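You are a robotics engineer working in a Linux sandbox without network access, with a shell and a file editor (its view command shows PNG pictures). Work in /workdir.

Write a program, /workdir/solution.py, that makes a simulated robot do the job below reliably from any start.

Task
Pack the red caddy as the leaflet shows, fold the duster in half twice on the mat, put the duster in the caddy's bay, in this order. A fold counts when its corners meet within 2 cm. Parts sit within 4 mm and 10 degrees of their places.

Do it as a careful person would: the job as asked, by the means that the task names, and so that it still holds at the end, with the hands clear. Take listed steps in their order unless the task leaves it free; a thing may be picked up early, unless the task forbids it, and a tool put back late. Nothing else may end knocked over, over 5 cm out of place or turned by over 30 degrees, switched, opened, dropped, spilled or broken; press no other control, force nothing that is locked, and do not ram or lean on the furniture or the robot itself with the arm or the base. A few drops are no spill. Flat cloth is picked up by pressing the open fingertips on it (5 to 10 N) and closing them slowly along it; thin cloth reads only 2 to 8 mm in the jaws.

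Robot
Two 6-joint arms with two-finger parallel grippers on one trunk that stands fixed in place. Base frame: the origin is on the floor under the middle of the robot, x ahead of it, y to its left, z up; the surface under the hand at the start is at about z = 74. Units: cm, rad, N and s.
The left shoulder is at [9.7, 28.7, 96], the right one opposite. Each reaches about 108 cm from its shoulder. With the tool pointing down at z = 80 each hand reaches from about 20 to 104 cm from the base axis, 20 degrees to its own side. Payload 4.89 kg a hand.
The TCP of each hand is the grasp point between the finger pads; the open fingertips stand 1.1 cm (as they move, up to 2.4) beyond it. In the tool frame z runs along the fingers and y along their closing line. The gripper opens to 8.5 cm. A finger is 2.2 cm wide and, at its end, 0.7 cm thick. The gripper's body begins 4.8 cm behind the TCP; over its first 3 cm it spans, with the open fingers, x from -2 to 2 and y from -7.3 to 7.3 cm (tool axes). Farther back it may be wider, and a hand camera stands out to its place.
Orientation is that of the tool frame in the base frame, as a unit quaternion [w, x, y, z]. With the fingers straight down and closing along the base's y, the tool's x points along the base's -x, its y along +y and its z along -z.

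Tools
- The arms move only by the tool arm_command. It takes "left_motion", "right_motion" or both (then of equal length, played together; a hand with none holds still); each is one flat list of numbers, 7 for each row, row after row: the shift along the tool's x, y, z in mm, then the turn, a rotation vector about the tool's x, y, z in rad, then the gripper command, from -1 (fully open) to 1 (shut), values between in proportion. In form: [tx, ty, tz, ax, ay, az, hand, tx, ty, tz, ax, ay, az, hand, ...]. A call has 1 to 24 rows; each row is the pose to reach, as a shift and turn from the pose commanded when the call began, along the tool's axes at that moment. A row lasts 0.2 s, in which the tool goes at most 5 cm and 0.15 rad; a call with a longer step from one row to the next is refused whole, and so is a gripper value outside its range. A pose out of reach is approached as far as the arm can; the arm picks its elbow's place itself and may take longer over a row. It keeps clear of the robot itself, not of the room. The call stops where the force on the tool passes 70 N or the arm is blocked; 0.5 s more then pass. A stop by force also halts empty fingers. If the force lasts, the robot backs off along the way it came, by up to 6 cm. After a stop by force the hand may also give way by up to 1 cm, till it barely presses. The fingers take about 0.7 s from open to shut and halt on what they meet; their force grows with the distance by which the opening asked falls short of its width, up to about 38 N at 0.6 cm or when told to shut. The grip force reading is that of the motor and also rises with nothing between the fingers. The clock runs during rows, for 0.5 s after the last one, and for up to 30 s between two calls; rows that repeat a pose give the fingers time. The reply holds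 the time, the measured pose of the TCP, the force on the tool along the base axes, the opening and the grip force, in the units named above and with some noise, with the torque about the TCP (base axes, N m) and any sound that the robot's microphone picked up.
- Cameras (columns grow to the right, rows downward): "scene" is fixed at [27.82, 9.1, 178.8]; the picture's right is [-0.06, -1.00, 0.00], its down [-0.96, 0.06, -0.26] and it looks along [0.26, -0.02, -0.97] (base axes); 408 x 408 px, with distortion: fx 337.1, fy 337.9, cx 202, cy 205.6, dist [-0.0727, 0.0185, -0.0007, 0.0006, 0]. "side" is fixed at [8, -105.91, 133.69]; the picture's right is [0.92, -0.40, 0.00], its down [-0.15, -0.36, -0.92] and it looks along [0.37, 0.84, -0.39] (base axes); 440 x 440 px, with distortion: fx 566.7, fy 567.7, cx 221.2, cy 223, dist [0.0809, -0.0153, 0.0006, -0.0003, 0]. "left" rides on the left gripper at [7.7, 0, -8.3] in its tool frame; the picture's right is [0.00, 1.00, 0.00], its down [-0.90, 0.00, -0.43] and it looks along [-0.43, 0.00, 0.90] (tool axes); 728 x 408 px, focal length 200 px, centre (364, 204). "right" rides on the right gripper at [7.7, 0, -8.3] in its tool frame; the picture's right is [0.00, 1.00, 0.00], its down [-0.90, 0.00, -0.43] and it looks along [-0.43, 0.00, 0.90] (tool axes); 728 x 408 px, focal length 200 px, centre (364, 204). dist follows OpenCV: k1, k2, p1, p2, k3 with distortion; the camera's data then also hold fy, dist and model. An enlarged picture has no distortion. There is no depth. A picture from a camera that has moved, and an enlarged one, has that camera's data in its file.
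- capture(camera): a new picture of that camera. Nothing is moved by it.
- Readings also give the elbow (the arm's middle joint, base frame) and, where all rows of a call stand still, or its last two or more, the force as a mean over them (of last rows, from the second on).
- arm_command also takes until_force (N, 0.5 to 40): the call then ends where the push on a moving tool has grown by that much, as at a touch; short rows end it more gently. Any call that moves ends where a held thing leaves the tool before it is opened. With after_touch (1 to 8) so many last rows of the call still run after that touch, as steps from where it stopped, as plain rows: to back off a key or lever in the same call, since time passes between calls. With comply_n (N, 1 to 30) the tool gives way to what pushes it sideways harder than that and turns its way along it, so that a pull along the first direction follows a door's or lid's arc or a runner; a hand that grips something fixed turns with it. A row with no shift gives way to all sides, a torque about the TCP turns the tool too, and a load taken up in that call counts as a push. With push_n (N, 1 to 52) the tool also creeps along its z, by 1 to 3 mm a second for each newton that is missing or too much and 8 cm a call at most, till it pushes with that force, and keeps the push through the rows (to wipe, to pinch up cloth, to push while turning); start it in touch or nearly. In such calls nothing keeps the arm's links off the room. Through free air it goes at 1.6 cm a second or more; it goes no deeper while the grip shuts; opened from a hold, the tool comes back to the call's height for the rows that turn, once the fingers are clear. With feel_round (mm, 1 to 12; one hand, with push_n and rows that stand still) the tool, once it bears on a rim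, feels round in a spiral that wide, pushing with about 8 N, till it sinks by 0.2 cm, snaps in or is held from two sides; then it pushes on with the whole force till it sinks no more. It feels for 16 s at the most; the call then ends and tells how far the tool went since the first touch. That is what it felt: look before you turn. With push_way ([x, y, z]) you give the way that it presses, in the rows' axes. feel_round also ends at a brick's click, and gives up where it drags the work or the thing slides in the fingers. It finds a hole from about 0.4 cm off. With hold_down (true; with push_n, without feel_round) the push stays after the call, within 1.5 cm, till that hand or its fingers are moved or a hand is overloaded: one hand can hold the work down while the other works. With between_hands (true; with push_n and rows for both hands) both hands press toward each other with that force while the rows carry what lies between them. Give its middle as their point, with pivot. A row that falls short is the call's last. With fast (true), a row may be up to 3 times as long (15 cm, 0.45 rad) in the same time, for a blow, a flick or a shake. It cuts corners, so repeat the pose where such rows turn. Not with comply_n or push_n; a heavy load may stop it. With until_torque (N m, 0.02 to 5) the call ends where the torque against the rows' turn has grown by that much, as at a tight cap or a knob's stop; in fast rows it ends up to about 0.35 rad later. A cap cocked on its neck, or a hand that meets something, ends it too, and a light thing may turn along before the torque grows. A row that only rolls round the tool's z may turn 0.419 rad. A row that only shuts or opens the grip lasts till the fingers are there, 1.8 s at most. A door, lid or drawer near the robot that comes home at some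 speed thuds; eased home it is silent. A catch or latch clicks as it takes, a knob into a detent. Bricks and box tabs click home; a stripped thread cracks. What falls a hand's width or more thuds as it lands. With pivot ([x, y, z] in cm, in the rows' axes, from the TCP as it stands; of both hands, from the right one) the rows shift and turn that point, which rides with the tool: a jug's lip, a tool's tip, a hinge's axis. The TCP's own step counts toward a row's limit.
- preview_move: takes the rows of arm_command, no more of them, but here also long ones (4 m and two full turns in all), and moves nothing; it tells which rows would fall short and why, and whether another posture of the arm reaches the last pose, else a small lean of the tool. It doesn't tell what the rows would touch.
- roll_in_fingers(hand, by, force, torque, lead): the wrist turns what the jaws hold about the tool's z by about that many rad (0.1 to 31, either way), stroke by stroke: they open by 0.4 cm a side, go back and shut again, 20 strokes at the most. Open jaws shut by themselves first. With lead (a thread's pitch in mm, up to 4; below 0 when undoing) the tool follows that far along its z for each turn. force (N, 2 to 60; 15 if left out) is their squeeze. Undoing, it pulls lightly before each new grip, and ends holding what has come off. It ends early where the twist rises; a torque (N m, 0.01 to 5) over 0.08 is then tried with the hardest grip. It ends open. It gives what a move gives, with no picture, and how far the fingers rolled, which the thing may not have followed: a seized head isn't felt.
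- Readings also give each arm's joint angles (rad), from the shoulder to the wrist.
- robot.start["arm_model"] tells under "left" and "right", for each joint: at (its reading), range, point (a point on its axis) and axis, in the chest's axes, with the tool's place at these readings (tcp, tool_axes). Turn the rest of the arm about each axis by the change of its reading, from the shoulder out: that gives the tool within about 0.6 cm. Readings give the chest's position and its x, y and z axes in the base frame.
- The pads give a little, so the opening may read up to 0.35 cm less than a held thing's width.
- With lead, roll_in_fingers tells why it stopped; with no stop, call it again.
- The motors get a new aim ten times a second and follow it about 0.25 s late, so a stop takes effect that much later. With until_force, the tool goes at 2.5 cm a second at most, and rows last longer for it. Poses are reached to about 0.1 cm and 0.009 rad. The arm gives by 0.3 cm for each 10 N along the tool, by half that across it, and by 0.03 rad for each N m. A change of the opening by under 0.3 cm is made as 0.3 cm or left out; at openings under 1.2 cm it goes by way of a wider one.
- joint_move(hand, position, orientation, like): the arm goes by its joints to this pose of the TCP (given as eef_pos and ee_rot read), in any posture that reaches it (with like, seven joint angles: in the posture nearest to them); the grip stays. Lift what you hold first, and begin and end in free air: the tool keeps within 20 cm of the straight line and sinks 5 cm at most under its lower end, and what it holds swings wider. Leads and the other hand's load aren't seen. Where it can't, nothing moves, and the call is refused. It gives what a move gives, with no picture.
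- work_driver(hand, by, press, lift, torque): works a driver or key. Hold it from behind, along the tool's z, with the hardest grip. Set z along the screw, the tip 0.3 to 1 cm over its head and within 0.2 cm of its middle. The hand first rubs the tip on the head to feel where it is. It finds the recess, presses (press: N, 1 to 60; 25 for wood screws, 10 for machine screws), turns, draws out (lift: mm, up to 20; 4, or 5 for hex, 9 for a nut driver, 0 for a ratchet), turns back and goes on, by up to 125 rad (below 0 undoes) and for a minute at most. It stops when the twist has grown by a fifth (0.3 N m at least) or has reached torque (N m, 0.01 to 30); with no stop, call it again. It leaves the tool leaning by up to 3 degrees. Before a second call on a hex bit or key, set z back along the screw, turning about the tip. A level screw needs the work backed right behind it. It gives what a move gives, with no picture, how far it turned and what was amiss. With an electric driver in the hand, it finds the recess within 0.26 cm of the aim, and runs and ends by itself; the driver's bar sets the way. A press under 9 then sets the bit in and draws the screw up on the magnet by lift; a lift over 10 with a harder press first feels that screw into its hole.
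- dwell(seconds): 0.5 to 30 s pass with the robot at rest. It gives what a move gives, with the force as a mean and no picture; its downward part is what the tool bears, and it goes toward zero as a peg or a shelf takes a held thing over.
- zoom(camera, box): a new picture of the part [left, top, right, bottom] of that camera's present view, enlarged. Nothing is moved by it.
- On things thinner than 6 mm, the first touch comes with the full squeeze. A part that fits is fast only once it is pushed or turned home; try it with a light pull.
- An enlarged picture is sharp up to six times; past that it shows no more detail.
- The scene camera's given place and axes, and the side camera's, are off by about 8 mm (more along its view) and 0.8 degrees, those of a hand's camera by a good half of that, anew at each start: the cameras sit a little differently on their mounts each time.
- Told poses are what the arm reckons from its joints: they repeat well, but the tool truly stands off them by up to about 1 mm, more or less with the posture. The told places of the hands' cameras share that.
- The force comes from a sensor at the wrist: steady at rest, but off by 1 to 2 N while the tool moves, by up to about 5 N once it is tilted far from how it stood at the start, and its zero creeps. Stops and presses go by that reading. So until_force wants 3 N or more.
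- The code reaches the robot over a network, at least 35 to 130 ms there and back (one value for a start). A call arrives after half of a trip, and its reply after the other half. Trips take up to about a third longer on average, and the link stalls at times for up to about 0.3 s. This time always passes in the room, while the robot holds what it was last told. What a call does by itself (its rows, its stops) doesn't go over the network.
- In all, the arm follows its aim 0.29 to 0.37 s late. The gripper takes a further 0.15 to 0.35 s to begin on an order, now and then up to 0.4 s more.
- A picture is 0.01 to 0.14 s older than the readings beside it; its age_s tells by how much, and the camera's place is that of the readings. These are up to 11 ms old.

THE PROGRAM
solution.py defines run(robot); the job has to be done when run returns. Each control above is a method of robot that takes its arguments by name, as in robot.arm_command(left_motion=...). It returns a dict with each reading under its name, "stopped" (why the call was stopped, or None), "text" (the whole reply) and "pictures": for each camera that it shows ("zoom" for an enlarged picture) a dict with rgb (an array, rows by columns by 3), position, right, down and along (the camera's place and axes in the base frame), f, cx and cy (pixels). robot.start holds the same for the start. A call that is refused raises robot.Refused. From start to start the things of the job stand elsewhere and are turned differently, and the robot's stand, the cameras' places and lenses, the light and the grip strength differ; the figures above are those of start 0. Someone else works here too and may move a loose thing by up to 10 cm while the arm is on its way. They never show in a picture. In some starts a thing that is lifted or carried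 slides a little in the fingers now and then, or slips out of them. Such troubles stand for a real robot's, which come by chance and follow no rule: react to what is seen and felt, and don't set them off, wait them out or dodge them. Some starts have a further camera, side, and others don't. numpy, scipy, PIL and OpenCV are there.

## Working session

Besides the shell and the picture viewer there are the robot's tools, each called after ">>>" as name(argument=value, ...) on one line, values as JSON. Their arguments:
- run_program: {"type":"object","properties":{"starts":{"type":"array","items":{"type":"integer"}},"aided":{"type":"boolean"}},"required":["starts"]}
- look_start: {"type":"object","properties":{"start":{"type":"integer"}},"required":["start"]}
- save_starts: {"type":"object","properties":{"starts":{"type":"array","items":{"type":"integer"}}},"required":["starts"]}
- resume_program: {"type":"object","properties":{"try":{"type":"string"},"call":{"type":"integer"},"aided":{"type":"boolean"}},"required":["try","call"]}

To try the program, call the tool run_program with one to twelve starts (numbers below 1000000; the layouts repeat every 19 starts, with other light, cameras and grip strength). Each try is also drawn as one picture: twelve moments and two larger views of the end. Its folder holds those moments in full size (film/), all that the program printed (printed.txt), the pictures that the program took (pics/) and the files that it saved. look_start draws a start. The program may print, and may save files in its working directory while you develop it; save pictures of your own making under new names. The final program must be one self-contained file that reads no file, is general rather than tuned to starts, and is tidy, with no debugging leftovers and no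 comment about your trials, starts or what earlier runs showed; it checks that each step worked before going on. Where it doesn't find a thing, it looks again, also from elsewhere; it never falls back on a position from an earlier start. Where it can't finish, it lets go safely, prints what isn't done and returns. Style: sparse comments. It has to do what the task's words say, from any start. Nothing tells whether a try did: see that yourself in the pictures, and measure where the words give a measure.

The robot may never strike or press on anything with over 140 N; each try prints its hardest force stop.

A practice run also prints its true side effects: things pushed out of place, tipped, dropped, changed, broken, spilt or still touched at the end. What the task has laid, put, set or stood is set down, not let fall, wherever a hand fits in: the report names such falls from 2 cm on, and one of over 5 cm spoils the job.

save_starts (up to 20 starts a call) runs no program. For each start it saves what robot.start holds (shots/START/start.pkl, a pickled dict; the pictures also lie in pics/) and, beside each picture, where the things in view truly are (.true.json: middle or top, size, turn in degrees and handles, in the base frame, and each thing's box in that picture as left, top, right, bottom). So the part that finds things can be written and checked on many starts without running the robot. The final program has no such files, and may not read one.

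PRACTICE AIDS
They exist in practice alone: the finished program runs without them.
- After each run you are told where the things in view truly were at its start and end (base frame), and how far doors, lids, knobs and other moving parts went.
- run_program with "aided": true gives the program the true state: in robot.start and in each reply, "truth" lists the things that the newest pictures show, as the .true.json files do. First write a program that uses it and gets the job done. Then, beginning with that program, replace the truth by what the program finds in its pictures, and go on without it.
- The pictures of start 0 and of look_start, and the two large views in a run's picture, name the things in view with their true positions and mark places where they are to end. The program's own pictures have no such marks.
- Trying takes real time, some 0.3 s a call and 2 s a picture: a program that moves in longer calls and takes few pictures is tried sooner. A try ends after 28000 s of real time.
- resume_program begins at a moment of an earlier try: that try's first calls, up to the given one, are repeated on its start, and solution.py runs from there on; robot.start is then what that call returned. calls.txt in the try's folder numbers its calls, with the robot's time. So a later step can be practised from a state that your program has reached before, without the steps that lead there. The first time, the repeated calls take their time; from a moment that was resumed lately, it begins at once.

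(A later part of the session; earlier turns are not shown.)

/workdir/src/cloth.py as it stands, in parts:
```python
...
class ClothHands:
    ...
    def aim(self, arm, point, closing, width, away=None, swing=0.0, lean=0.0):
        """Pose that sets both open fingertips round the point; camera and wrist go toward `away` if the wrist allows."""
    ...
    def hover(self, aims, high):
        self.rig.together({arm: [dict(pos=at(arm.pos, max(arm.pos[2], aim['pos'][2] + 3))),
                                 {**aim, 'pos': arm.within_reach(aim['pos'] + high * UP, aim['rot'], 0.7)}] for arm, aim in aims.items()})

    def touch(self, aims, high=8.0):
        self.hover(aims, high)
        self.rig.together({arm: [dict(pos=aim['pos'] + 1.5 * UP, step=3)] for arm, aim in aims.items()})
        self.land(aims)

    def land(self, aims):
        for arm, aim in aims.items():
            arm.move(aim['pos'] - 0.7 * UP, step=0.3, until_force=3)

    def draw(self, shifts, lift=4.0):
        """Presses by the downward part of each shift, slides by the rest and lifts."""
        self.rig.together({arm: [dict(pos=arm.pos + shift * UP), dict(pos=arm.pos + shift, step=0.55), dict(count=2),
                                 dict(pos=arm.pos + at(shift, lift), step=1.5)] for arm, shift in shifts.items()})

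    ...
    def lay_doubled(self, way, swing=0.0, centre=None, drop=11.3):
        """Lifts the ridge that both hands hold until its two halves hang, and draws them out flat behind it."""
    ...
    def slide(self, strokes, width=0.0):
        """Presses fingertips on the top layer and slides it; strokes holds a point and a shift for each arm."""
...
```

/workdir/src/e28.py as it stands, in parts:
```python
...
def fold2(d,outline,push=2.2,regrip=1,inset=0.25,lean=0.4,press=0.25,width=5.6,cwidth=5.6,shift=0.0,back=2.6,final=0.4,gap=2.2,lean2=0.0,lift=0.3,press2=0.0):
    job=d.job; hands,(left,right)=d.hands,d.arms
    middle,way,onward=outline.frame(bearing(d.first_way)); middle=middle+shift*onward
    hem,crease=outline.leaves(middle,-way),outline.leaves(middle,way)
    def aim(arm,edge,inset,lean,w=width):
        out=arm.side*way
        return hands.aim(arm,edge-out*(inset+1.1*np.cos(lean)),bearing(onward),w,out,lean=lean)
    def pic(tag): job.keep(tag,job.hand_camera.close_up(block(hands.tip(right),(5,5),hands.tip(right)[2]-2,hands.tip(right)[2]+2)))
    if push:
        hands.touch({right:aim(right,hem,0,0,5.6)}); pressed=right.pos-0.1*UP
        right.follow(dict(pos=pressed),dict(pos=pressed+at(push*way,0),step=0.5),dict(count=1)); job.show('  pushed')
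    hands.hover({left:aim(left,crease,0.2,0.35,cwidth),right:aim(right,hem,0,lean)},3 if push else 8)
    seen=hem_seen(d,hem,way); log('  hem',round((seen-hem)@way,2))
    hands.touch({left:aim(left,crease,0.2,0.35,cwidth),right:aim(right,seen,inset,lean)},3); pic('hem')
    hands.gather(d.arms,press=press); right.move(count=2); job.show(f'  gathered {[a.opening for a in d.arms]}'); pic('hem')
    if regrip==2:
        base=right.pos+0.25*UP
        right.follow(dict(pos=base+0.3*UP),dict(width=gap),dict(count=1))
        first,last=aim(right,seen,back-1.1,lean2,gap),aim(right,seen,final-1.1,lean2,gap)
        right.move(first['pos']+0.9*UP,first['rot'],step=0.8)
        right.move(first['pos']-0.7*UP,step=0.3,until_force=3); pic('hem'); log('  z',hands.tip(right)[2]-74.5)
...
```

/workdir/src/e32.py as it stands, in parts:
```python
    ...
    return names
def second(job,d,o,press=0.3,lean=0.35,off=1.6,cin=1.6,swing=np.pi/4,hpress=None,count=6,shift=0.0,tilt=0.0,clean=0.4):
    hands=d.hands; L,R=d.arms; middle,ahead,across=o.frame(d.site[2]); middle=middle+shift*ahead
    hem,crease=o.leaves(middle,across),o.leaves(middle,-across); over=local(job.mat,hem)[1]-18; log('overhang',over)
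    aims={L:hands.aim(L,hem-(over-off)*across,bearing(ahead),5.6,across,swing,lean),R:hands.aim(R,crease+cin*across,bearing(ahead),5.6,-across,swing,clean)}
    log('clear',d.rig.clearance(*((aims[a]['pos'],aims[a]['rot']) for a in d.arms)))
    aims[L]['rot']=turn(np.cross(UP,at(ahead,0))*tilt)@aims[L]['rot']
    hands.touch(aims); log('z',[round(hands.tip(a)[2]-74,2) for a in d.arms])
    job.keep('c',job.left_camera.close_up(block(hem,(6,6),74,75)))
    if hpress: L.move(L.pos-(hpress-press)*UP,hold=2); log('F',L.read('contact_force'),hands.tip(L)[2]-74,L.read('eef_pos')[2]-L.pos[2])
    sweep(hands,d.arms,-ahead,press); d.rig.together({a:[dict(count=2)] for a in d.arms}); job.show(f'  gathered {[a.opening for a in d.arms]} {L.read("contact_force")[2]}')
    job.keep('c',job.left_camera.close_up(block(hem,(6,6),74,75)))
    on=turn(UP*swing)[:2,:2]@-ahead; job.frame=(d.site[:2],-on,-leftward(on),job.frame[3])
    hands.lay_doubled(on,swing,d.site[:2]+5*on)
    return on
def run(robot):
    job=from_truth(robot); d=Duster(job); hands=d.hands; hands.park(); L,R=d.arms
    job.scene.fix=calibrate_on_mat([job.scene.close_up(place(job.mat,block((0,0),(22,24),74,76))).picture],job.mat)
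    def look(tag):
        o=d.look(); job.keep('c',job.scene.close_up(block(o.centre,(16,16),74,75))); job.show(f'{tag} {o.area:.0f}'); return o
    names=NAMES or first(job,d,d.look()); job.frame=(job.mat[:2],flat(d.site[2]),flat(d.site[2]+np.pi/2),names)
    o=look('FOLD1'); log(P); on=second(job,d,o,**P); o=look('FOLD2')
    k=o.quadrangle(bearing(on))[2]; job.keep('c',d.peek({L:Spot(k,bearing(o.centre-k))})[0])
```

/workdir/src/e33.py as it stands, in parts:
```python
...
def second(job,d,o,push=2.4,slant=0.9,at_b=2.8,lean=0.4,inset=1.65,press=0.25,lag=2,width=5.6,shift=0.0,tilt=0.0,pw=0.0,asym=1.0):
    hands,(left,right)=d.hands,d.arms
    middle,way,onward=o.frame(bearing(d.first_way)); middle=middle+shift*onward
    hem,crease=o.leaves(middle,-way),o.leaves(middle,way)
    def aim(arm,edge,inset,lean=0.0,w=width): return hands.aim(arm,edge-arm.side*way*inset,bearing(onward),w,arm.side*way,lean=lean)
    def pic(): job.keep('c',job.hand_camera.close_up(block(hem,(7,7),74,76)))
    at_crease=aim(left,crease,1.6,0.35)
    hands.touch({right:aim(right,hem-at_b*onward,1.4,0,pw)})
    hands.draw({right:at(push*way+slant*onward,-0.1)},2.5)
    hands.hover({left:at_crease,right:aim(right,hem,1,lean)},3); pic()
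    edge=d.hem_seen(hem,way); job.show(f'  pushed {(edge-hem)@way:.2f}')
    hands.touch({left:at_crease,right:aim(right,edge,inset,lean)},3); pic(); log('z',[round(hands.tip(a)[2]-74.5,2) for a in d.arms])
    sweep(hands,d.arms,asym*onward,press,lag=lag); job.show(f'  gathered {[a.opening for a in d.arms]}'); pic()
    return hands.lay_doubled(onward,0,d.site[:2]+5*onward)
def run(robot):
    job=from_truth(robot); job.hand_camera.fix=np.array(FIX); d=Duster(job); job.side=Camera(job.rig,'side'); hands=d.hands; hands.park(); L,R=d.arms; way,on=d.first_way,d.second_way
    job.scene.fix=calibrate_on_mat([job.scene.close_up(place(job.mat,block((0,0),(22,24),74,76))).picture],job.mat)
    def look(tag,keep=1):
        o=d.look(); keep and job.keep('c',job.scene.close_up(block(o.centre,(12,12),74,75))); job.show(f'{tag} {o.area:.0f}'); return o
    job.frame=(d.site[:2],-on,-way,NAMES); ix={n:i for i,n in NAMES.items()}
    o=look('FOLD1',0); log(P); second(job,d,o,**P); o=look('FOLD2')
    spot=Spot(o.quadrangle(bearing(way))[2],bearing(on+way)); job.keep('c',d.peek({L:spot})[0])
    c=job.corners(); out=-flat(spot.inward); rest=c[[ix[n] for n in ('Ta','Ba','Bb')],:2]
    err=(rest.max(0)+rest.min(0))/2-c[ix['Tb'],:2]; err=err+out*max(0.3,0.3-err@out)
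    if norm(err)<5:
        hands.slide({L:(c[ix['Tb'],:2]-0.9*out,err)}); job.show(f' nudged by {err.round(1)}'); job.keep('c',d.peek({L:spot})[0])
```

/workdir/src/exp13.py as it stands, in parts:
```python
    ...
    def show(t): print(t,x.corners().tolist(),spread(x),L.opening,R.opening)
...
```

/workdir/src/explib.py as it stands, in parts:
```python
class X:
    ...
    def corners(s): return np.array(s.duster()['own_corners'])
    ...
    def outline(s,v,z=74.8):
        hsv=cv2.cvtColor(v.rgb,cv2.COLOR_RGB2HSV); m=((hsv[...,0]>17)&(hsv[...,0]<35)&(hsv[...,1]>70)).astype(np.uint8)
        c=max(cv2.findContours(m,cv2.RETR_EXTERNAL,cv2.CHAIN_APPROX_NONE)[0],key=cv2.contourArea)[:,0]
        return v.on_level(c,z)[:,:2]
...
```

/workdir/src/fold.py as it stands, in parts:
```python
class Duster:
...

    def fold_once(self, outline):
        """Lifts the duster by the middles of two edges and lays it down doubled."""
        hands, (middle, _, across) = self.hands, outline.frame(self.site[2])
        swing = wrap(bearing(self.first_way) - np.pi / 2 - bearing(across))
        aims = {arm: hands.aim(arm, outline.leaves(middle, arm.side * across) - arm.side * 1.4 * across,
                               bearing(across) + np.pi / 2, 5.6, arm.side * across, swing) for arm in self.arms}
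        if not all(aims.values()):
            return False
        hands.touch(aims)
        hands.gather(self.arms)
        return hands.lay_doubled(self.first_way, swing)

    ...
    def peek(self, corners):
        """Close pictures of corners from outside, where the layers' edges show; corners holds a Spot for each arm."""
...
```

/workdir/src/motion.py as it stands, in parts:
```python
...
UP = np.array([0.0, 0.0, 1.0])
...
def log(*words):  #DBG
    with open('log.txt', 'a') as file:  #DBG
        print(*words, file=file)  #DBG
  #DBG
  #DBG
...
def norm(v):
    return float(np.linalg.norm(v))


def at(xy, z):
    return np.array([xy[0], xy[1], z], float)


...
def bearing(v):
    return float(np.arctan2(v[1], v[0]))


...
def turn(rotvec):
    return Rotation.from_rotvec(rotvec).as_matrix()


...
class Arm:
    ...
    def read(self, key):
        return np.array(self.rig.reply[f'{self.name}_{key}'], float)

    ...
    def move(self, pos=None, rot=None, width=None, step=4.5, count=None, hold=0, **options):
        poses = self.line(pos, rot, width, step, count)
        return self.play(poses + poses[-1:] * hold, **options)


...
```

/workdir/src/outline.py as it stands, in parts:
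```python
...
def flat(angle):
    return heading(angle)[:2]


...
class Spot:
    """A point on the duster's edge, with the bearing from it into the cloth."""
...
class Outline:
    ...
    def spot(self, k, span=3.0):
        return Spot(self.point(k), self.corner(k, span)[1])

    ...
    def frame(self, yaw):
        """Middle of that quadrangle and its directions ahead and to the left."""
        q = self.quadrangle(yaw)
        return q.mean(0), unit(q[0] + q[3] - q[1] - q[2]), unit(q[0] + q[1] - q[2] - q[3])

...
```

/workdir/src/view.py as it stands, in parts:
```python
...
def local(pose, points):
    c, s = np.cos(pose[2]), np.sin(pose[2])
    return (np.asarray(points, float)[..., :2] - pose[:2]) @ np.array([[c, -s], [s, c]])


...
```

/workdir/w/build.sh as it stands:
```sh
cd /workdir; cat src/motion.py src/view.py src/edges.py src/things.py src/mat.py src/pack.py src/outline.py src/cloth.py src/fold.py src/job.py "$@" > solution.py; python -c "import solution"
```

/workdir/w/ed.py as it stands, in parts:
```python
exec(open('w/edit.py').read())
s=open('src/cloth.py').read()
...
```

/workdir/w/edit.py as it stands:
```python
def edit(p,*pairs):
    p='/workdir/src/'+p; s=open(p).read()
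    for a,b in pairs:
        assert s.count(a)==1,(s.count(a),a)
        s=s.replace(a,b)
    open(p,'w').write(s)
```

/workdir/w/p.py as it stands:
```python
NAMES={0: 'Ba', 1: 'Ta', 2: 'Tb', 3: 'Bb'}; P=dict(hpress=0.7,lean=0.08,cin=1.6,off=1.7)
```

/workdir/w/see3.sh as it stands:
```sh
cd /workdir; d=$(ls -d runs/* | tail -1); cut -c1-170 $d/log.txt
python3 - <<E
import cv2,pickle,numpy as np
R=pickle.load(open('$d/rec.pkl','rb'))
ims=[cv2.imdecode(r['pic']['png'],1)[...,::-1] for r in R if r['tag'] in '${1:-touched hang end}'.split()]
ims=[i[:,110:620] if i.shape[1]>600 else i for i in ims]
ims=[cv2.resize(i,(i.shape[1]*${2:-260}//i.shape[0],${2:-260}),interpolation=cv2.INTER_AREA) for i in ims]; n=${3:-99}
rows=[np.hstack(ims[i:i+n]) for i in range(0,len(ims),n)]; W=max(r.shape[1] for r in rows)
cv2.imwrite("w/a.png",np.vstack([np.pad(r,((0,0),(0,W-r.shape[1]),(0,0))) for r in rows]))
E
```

View /workdir/w/a.png

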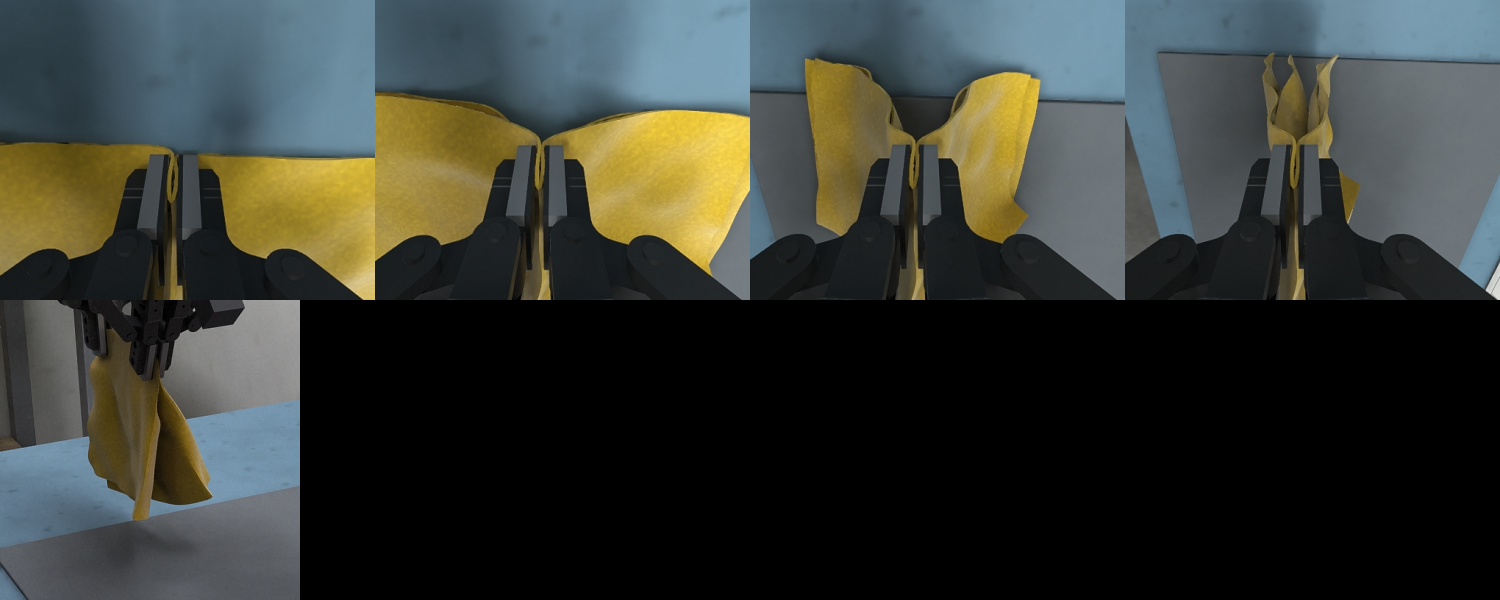

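```bash
cd /workdir; python - <<'E'
s=open('src/e32.py').read()
s=s.replace("    aims[L]['rot']=turn(","    if pre:\n        hands.touch({L:hands.aim(L,hem-4.3*across-9*ahead,bearing(ahead),5.6,across)}); hands.draw({L:at(-pre*ahead,-0.12)},2.5); job.show('  shifted')\n    aims[L]['rot']=turn(").replace("shift=0.0,tilt","pre=0.0,shift=0.0,tilt").replace("hands.touch(aims); log('z'","hands.touch(aims,4); log('z'")
s+='''    ix={n:i for i,n in names.items()}; spot=Spot(k,bearing(o.centre-k))
    c=job.corners(); out=-flat(spot.inward); rest=c[[ix[n] for n in ('Ta','Ba','Bb')],:2]
    err=(rest.max(0)+rest.min(0))/2-c[ix['Tb'],:2]; err=err+out*max(0.3,0.3-err@out)
    if norm(err)<5:
        hands.slide({L:(c[ix['Tb'],:2]-0.9*out,err)}); job.show(f' nudged by {err.round(1)}'); job.keep('c',d.peek({L:spot})[0])
'''
open('src/e32.py','w').write(s)
E
echo "NAMES={0: 'Ba', 1: 'Ta', 2: 'Tb', 3: 'Bb'}; P=dict(hpress=0.8,lean=0.08,cin=1.6,off=1.7,pre=1.5,shift=0.3)" > w/p.py
sh w/build.sh src/dbg.py src/e32.py w/p.py
```

```text
(no output)
```

>>> resume_program(try="097_start7", call=131, aided=true)

```text
start 7: the program ran to its end; ended at 408 s after 38 calls; force stops 0; side effects: none; picture: runs/107_start7/film.png
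truly, at the start (base frame, cm): breakdown caddy middle [61.5, -28.5, 75.3], turned -90.0 degrees; chain lube can middle [71.0, -8.5, 79.4], turned -90.0 degrees; brake fluid bottle middle [71.0, 13.5, 78.4], turned -90.0 degrees; bulb carton middle [71.0, 2.5, 77.3], turned -90.0 degrees; patch tin middle [60.5, 2.5, 75.7], turned -90.0 degrees; fuse carton middle [50.5, -8.5, 75.6], turned -90.0 degrees; tape roll middle [60.5, 13.5, 75.4], turned -90.0 degrees; spark plug carton middle [60.5, -8.5, 75.6], turned -90.0 degrees; box spanner middle [50.5, 7.5, 75.5], turned -90.0 degrees; duster middle [77.4, 34.6, 76.0], its own corners [[70.3, 40.4, 75.8], [75.2, 34.4, 74.3], [72.9, 29.0, 74.1], [83.1, 41.6, 74.1]], 24% lying open; mat top [60.5, 2.5, 74.5], turned -90.0 degrees; caddy's bay top [52.9, -28.5, 74.3], turned -90.0 degrees; rubber mat middle [60.5, 2.5, 74.2], turned -90.0 degrees
truly, at the end (base frame, cm): breakdown caddy middle [61.5, -28.5, 75.3], turned -90.0 degrees; chain lube can middle [76.0, -22.3, 80.3], turned -90.0 degrees; brake fluid bottle middle [76.1, -28.5, 79.3], turned -90.0 degrees; bulb carton middle [76.2, -34.7, 78.2], turned -90.0 degrees; patch tin middle [70.0, -22.3, 76.6], turned -91.0 degrees; fuse carton middle [70.0, -28.7, 76.5], turned -90.0 degrees; tape roll middle [70.1, -34.8, 76.3], turned -90.0 degrees; spark plug carton middle [64.4, -23.9, 76.5], turned -90.0 degrees; box spanner middle [64.5, -33.4, 76.9], turned -90.0 degrees; duster middle [55.7, -0.2, 75.2], its own corners [[57.6, 8.8, 75.0], [56.7, 8.8, 75.0], [55.0, 9.0, 75.3], [57.0, 8.2, 75.7]], 26% lying open; mat top [60.5, 2.5, 74.5], turned -90.0 degrees; caddy's bay top [52.9, -28.5, 74.3], turned -90.0 degrees; rubber mat middle [60.5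, 2.5, 74.2], turned -90.0 degrees; leaflet middle [91.4, -4.9, 87.3], turned -89.0 degrees
```

```bash
cd /workdir; sh w/see3.sh c 220 6
```

```text
FOLD1 370 t338 Ba(-15.6,20.6,-0.1) Bb(12.0,20.5,0.0) Ta(-15.4,20.8,-0.1) Tb(12.3,20.8,0.2) [0.3, 0.5]
{'hpress': 0.8, 'lean': 0.08, 'cin': 1.6, 'off': 1.7, 'pre': 1.5, 'shift': 0.3}
overhang 2.9480563637599744
clear 6.424450610958097
  shifted t348 Ba(-15.7,20.7,-0.4) Bb(11.9,20.5,0.1) Ta(-16.7,20.3,-0.3) Tb(10.7,22.2,0.1) [1.1, 2.1]
z [np.float64(0.01), np.float64(1.07)]
F [-0.8  0.9 10.4] -0.4868069072919923 0.45000000000000284
  gathered [0.57, 0.31] 13.2 t374 Ba(-15.1,21.0,-0.4) Bb(6.9,21.6,0.1) Ta(-16.1,20.3,-0.4) Tb(5.2,23.4,0.3) [1.2, 2.5]
   ridge [0.57, 0.31]
   hang t381 Ba(11.8,6.8,3.6) Bb(13.6,7.0,5.5) Ta(11.5,6.9,4.2) Tb(13.9,8.9,7.7) 5.1
   laid [0.36, 0.21] t388 Ba(2.9,6.5,0.6) Bb(1.6,6.4,1.2) Ta(2.6,6.5,0.4) Tb(-0.4,8.6,0.9) 3.9
FOLD2 201 t394 Ba(2.9,6.5,0.6) Bb(1.7,6.4,1.1) Ta(2.6,6.6,0.4) Tb(-0.1,8.6,1.0) 3.7
 nudged by [3.2 0.6] t407 Ba(3.9,5.1,0.5) Bb(3.1,5.1,1.2) Ta(3.3,5.7,0.5) Tb(2.3,7.1,0.8) 2.6
```

View /workdir/w/a.png

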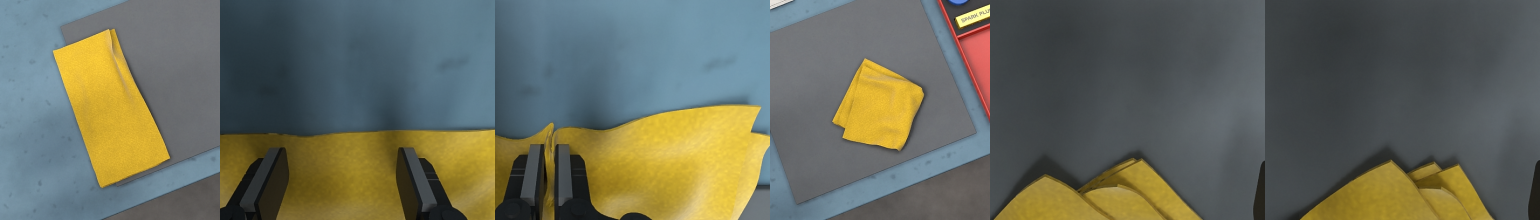

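```bash
cd /workdir; python - <<'E'
exec(open('w/edit.py').read())
edit('cloth.py',("""        for arm, aim in aims.items():
            arm.move(aim['pos'] - 0.7 * UP, step=0.3, until_force=3)
""","""        for (arm, aim), force in product(aims.items(), (3, 6)):
            if force == 3 or arm.pos[2] - aim['pos'][2] > 0.6:
                arm.move(aim['pos'] - 0.7 * UP, step=0.3, until_force=force)
"""))
edit('fold.py',("def fold_once(self, outline):","def fold_once(self, outline, short=1.1):"),
("(middle, _, across) = self.hands, outline.frame(self.site[2])\n","(middle, ahead, across) = self.hands, outline.frame(self.site[2])\n        middle = middle + short / 2 * ahead\n"),
("return hands.lay_doubled(self.first_way, swing)","return hands.lay_doubled(self.first_way, swing, self.site[:2] + 2 * self.first_way)"))
s=open('src/e33.py').read()
s=s.replace("""    hands.touch({right:aim(right,hem-at_b*onward,1.4,0,pw)})
    hands.draw({right:at(push*way+slant*onward,-0.1)},2.5)
    hands.hover({left:at_crease,right:aim(right,hem,1,lean)},3); pic()
""","""    if push:
        hands.touch({right:aim(right,hem-at_b*onward,1.4,0,pw)})
        hands.draw({right:at(push*way+slant*onward,-0.1)},2.5)
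    hands.hover({left:at_crease,right:aim(right,hem,1,lean)},3 if push else 8); hands.hover({left:at_crease,right:aim(right,hem,1,lean)},3); pic()
""").replace("    job.frame=(d.site[:2],-on,-way,NAMES); ix={n:i for i,n in NAMES.items()}","""    names=NAMES
    if not names:
        o=d.look(); l=local(np.r_[o.centre,d.site[2]],job.corners()); names={i:('T' if l[i,0]>0 else 'B')+('b' if l[i,1]>0 else 'a') for i in range(4)}; log(names)
        job.frame=(d.site[:2],-on,-way,names); d.fold_once(o,SHORT)
    job.frame=(d.site[:2],-on,-way,names); ix={n:i for i,n in names.items()}""")
open('src/e33.py','w').write(s)
E
echo "FIX=[-0.006, 0.013, -0.0, 0.408, 0.086, 0.407]; NAMES=None; SHORT=1.3; P=dict(push=0,asym=0.0,shift=-0.2)" > w/p.py
sh w/build.sh src/dbg.py src/e33.py w/p.py
```

```text
(no output)
```

>>> resume_program(try="083_start7", call=111, aided=true)

```text
start 7: the program ran to its end; ended at 392 s after 49 calls; force stops 0; side effects: none; picture: runs/108_start7/film.png
truly, at the start (base frame, cm): breakdown caddy middle [61.5, -28.5, 75.3], turned -90.0 degrees; chain lube can middle [71.0, -8.5, 79.4], turned -90.0 degrees; brake fluid bottle middle [71.0, 13.5, 78.4], turned -90.0 degrees; bulb carton middle [71.0, 2.5, 77.3], turned -90.0 degrees; patch tin middle [60.5, 2.5, 75.7], turned -90.0 degrees; fuse carton middle [50.5, -8.5, 75.6], turned -90.0 degrees; tape roll middle [60.5, 13.5, 75.4], turned -90.0 degrees; spark plug carton middle [60.5, -8.5, 75.6], turned -90.0 degrees; box spanner middle [50.5, 7.5, 75.5], turned -90.0 degrees; duster middle [77.4, 34.6, 76.0], its own corners [[70.3, 40.4, 75.8], [75.2, 34.4, 74.3], [72.9, 29.0, 74.1], [83.1, 41.6, 74.1]], 24% lying open; mat top [60.5, 2.5, 74.5], turned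 -90.0 degrees; caddy's bay top [52.9, -28.5, 74.3], turned -90.0 degrees; rubber mat middle [60.5, 2.5, 74.2], turned -90.0 degrees
truly, at the end (base frame, cm): breakdown caddy middle [61.5, -28.5, 75.3], turned -90.0 degrees; chain lube can middle [76.0, -22.3, 80.3], turned -90.0 degrees; brake fluid bottle middle [76.1, -28.5, 79.3], turned -90.0 degrees; bulb carton middle [76.2, -34.7, 78.2], turned -90.0 degrees; patch tin middle [70.0, -22.3, 76.6], turned -91.0 degrees; fuse carton middle [70.0, -28.7, 76.5], turned -90.0 degrees; tape roll middle [70.1, -34.8, 76.3], turned -90.0 degrees; spark plug carton middle [64.4, -23.9, 76.5], turned -90.0 degrees; box spanner middle [64.5, -33.4, 76.9], turned -90.0 degrees; duster middle [55.6, -0.4, 75.0], its own corners [[64.7, 0.9, 74.6], [65.1, 2.1, 75.2], [64.8, 0.4, 75.8], [64.0, -0.1, 74.7]], 27% lying open; mat top [60.5, 2.5, 74.5], turned -90.0 degrees; caddy's bay top [52.9, -28.5, 74.3], turned -90.0 degrees; rubber mat middle [60.5, 2.5, 74.2], turned -90.0 degrees; leaflet middle [91.4, -4.9, 87.3], turned -89.0 degrees
```

```bash
cd /workdir; sh w/see3.sh c 260 3
```

```text
{0: 'Ba', 1: 'Bb', 2: 'Tb', 3: 'Ta'}
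   ridge [0.29, 0.83]
   hang t323 Ba(-13.2,15.3,3.6) Bb(14.2,15.3,5.2) Ta(-13.6,15.3,5.1) Tb(13.5,16.6,5.2) [1.5, 1.5]
   laid [0.29, 0.81] t330 Ba(-13.3,5.8,0.1) Bb(14.5,4.0,0.7) Ta(-13.7,4.2,0.2) Tb(13.6,4.2,1.3) [1.0, 1.6]
FOLD1 397 t337 Ba(-13.3,5.8,0.1) Bb(14.5,4.0,0.7) Ta(-13.7,4.2,0.2) Tb(13.7,4.2,1.2) [0.9, 1.6]
{'push': 0, 'asym': 0.0, 'shift': -0.2}
  pushed -0.10 t344 Ba(-13.3,5.8,0.1) Bb(14.5,4.0,0.7) Ta(-13.7,4.2,0.2) Tb(13.7,4.2,1.2) [0.9, 1.6]
z [np.float64(0.15), np.float64(0.28)]
  gathered [0.29, 0.83] t356 Ba(-12.0,4.7,0.1) Bb(13.2,3.6,0.7) Ta(-11.7,3.3,0.4) Tb(11.4,4.2,1.1) [1.5, 2.0]
   ridge [0.29, 0.83]
   hang t361 Ba(12.0,4.7,3.4) Bb(13.9,4.7,3.3) Ta(11.7,4.2,4.4) Tb(15.4,5.4,5.7) 4.2
   laid [0.29, 0.29] t368 Ba(2.8,5.5,0.2) Bb(3.1,5.4,0.9) Ta(2.0,5.7,0.1) Tb(1.6,6.4,1.5) 2.0
FOLD2 209 t375 Ba(2.8,5.5,0.2) Bb(3.3,5.4,0.8) Ta(2.0,5.7,0.1) Tb(1.6,6.4,1.6) 2.1
 nudged by [0.4 1.4] t389 Ba(3.1,5.4,0.1) Bb(4.2,4.8,0.7) Ta(1.9,5.6,0.2) Tb(2.8,5.8,1.3) 2.5
```

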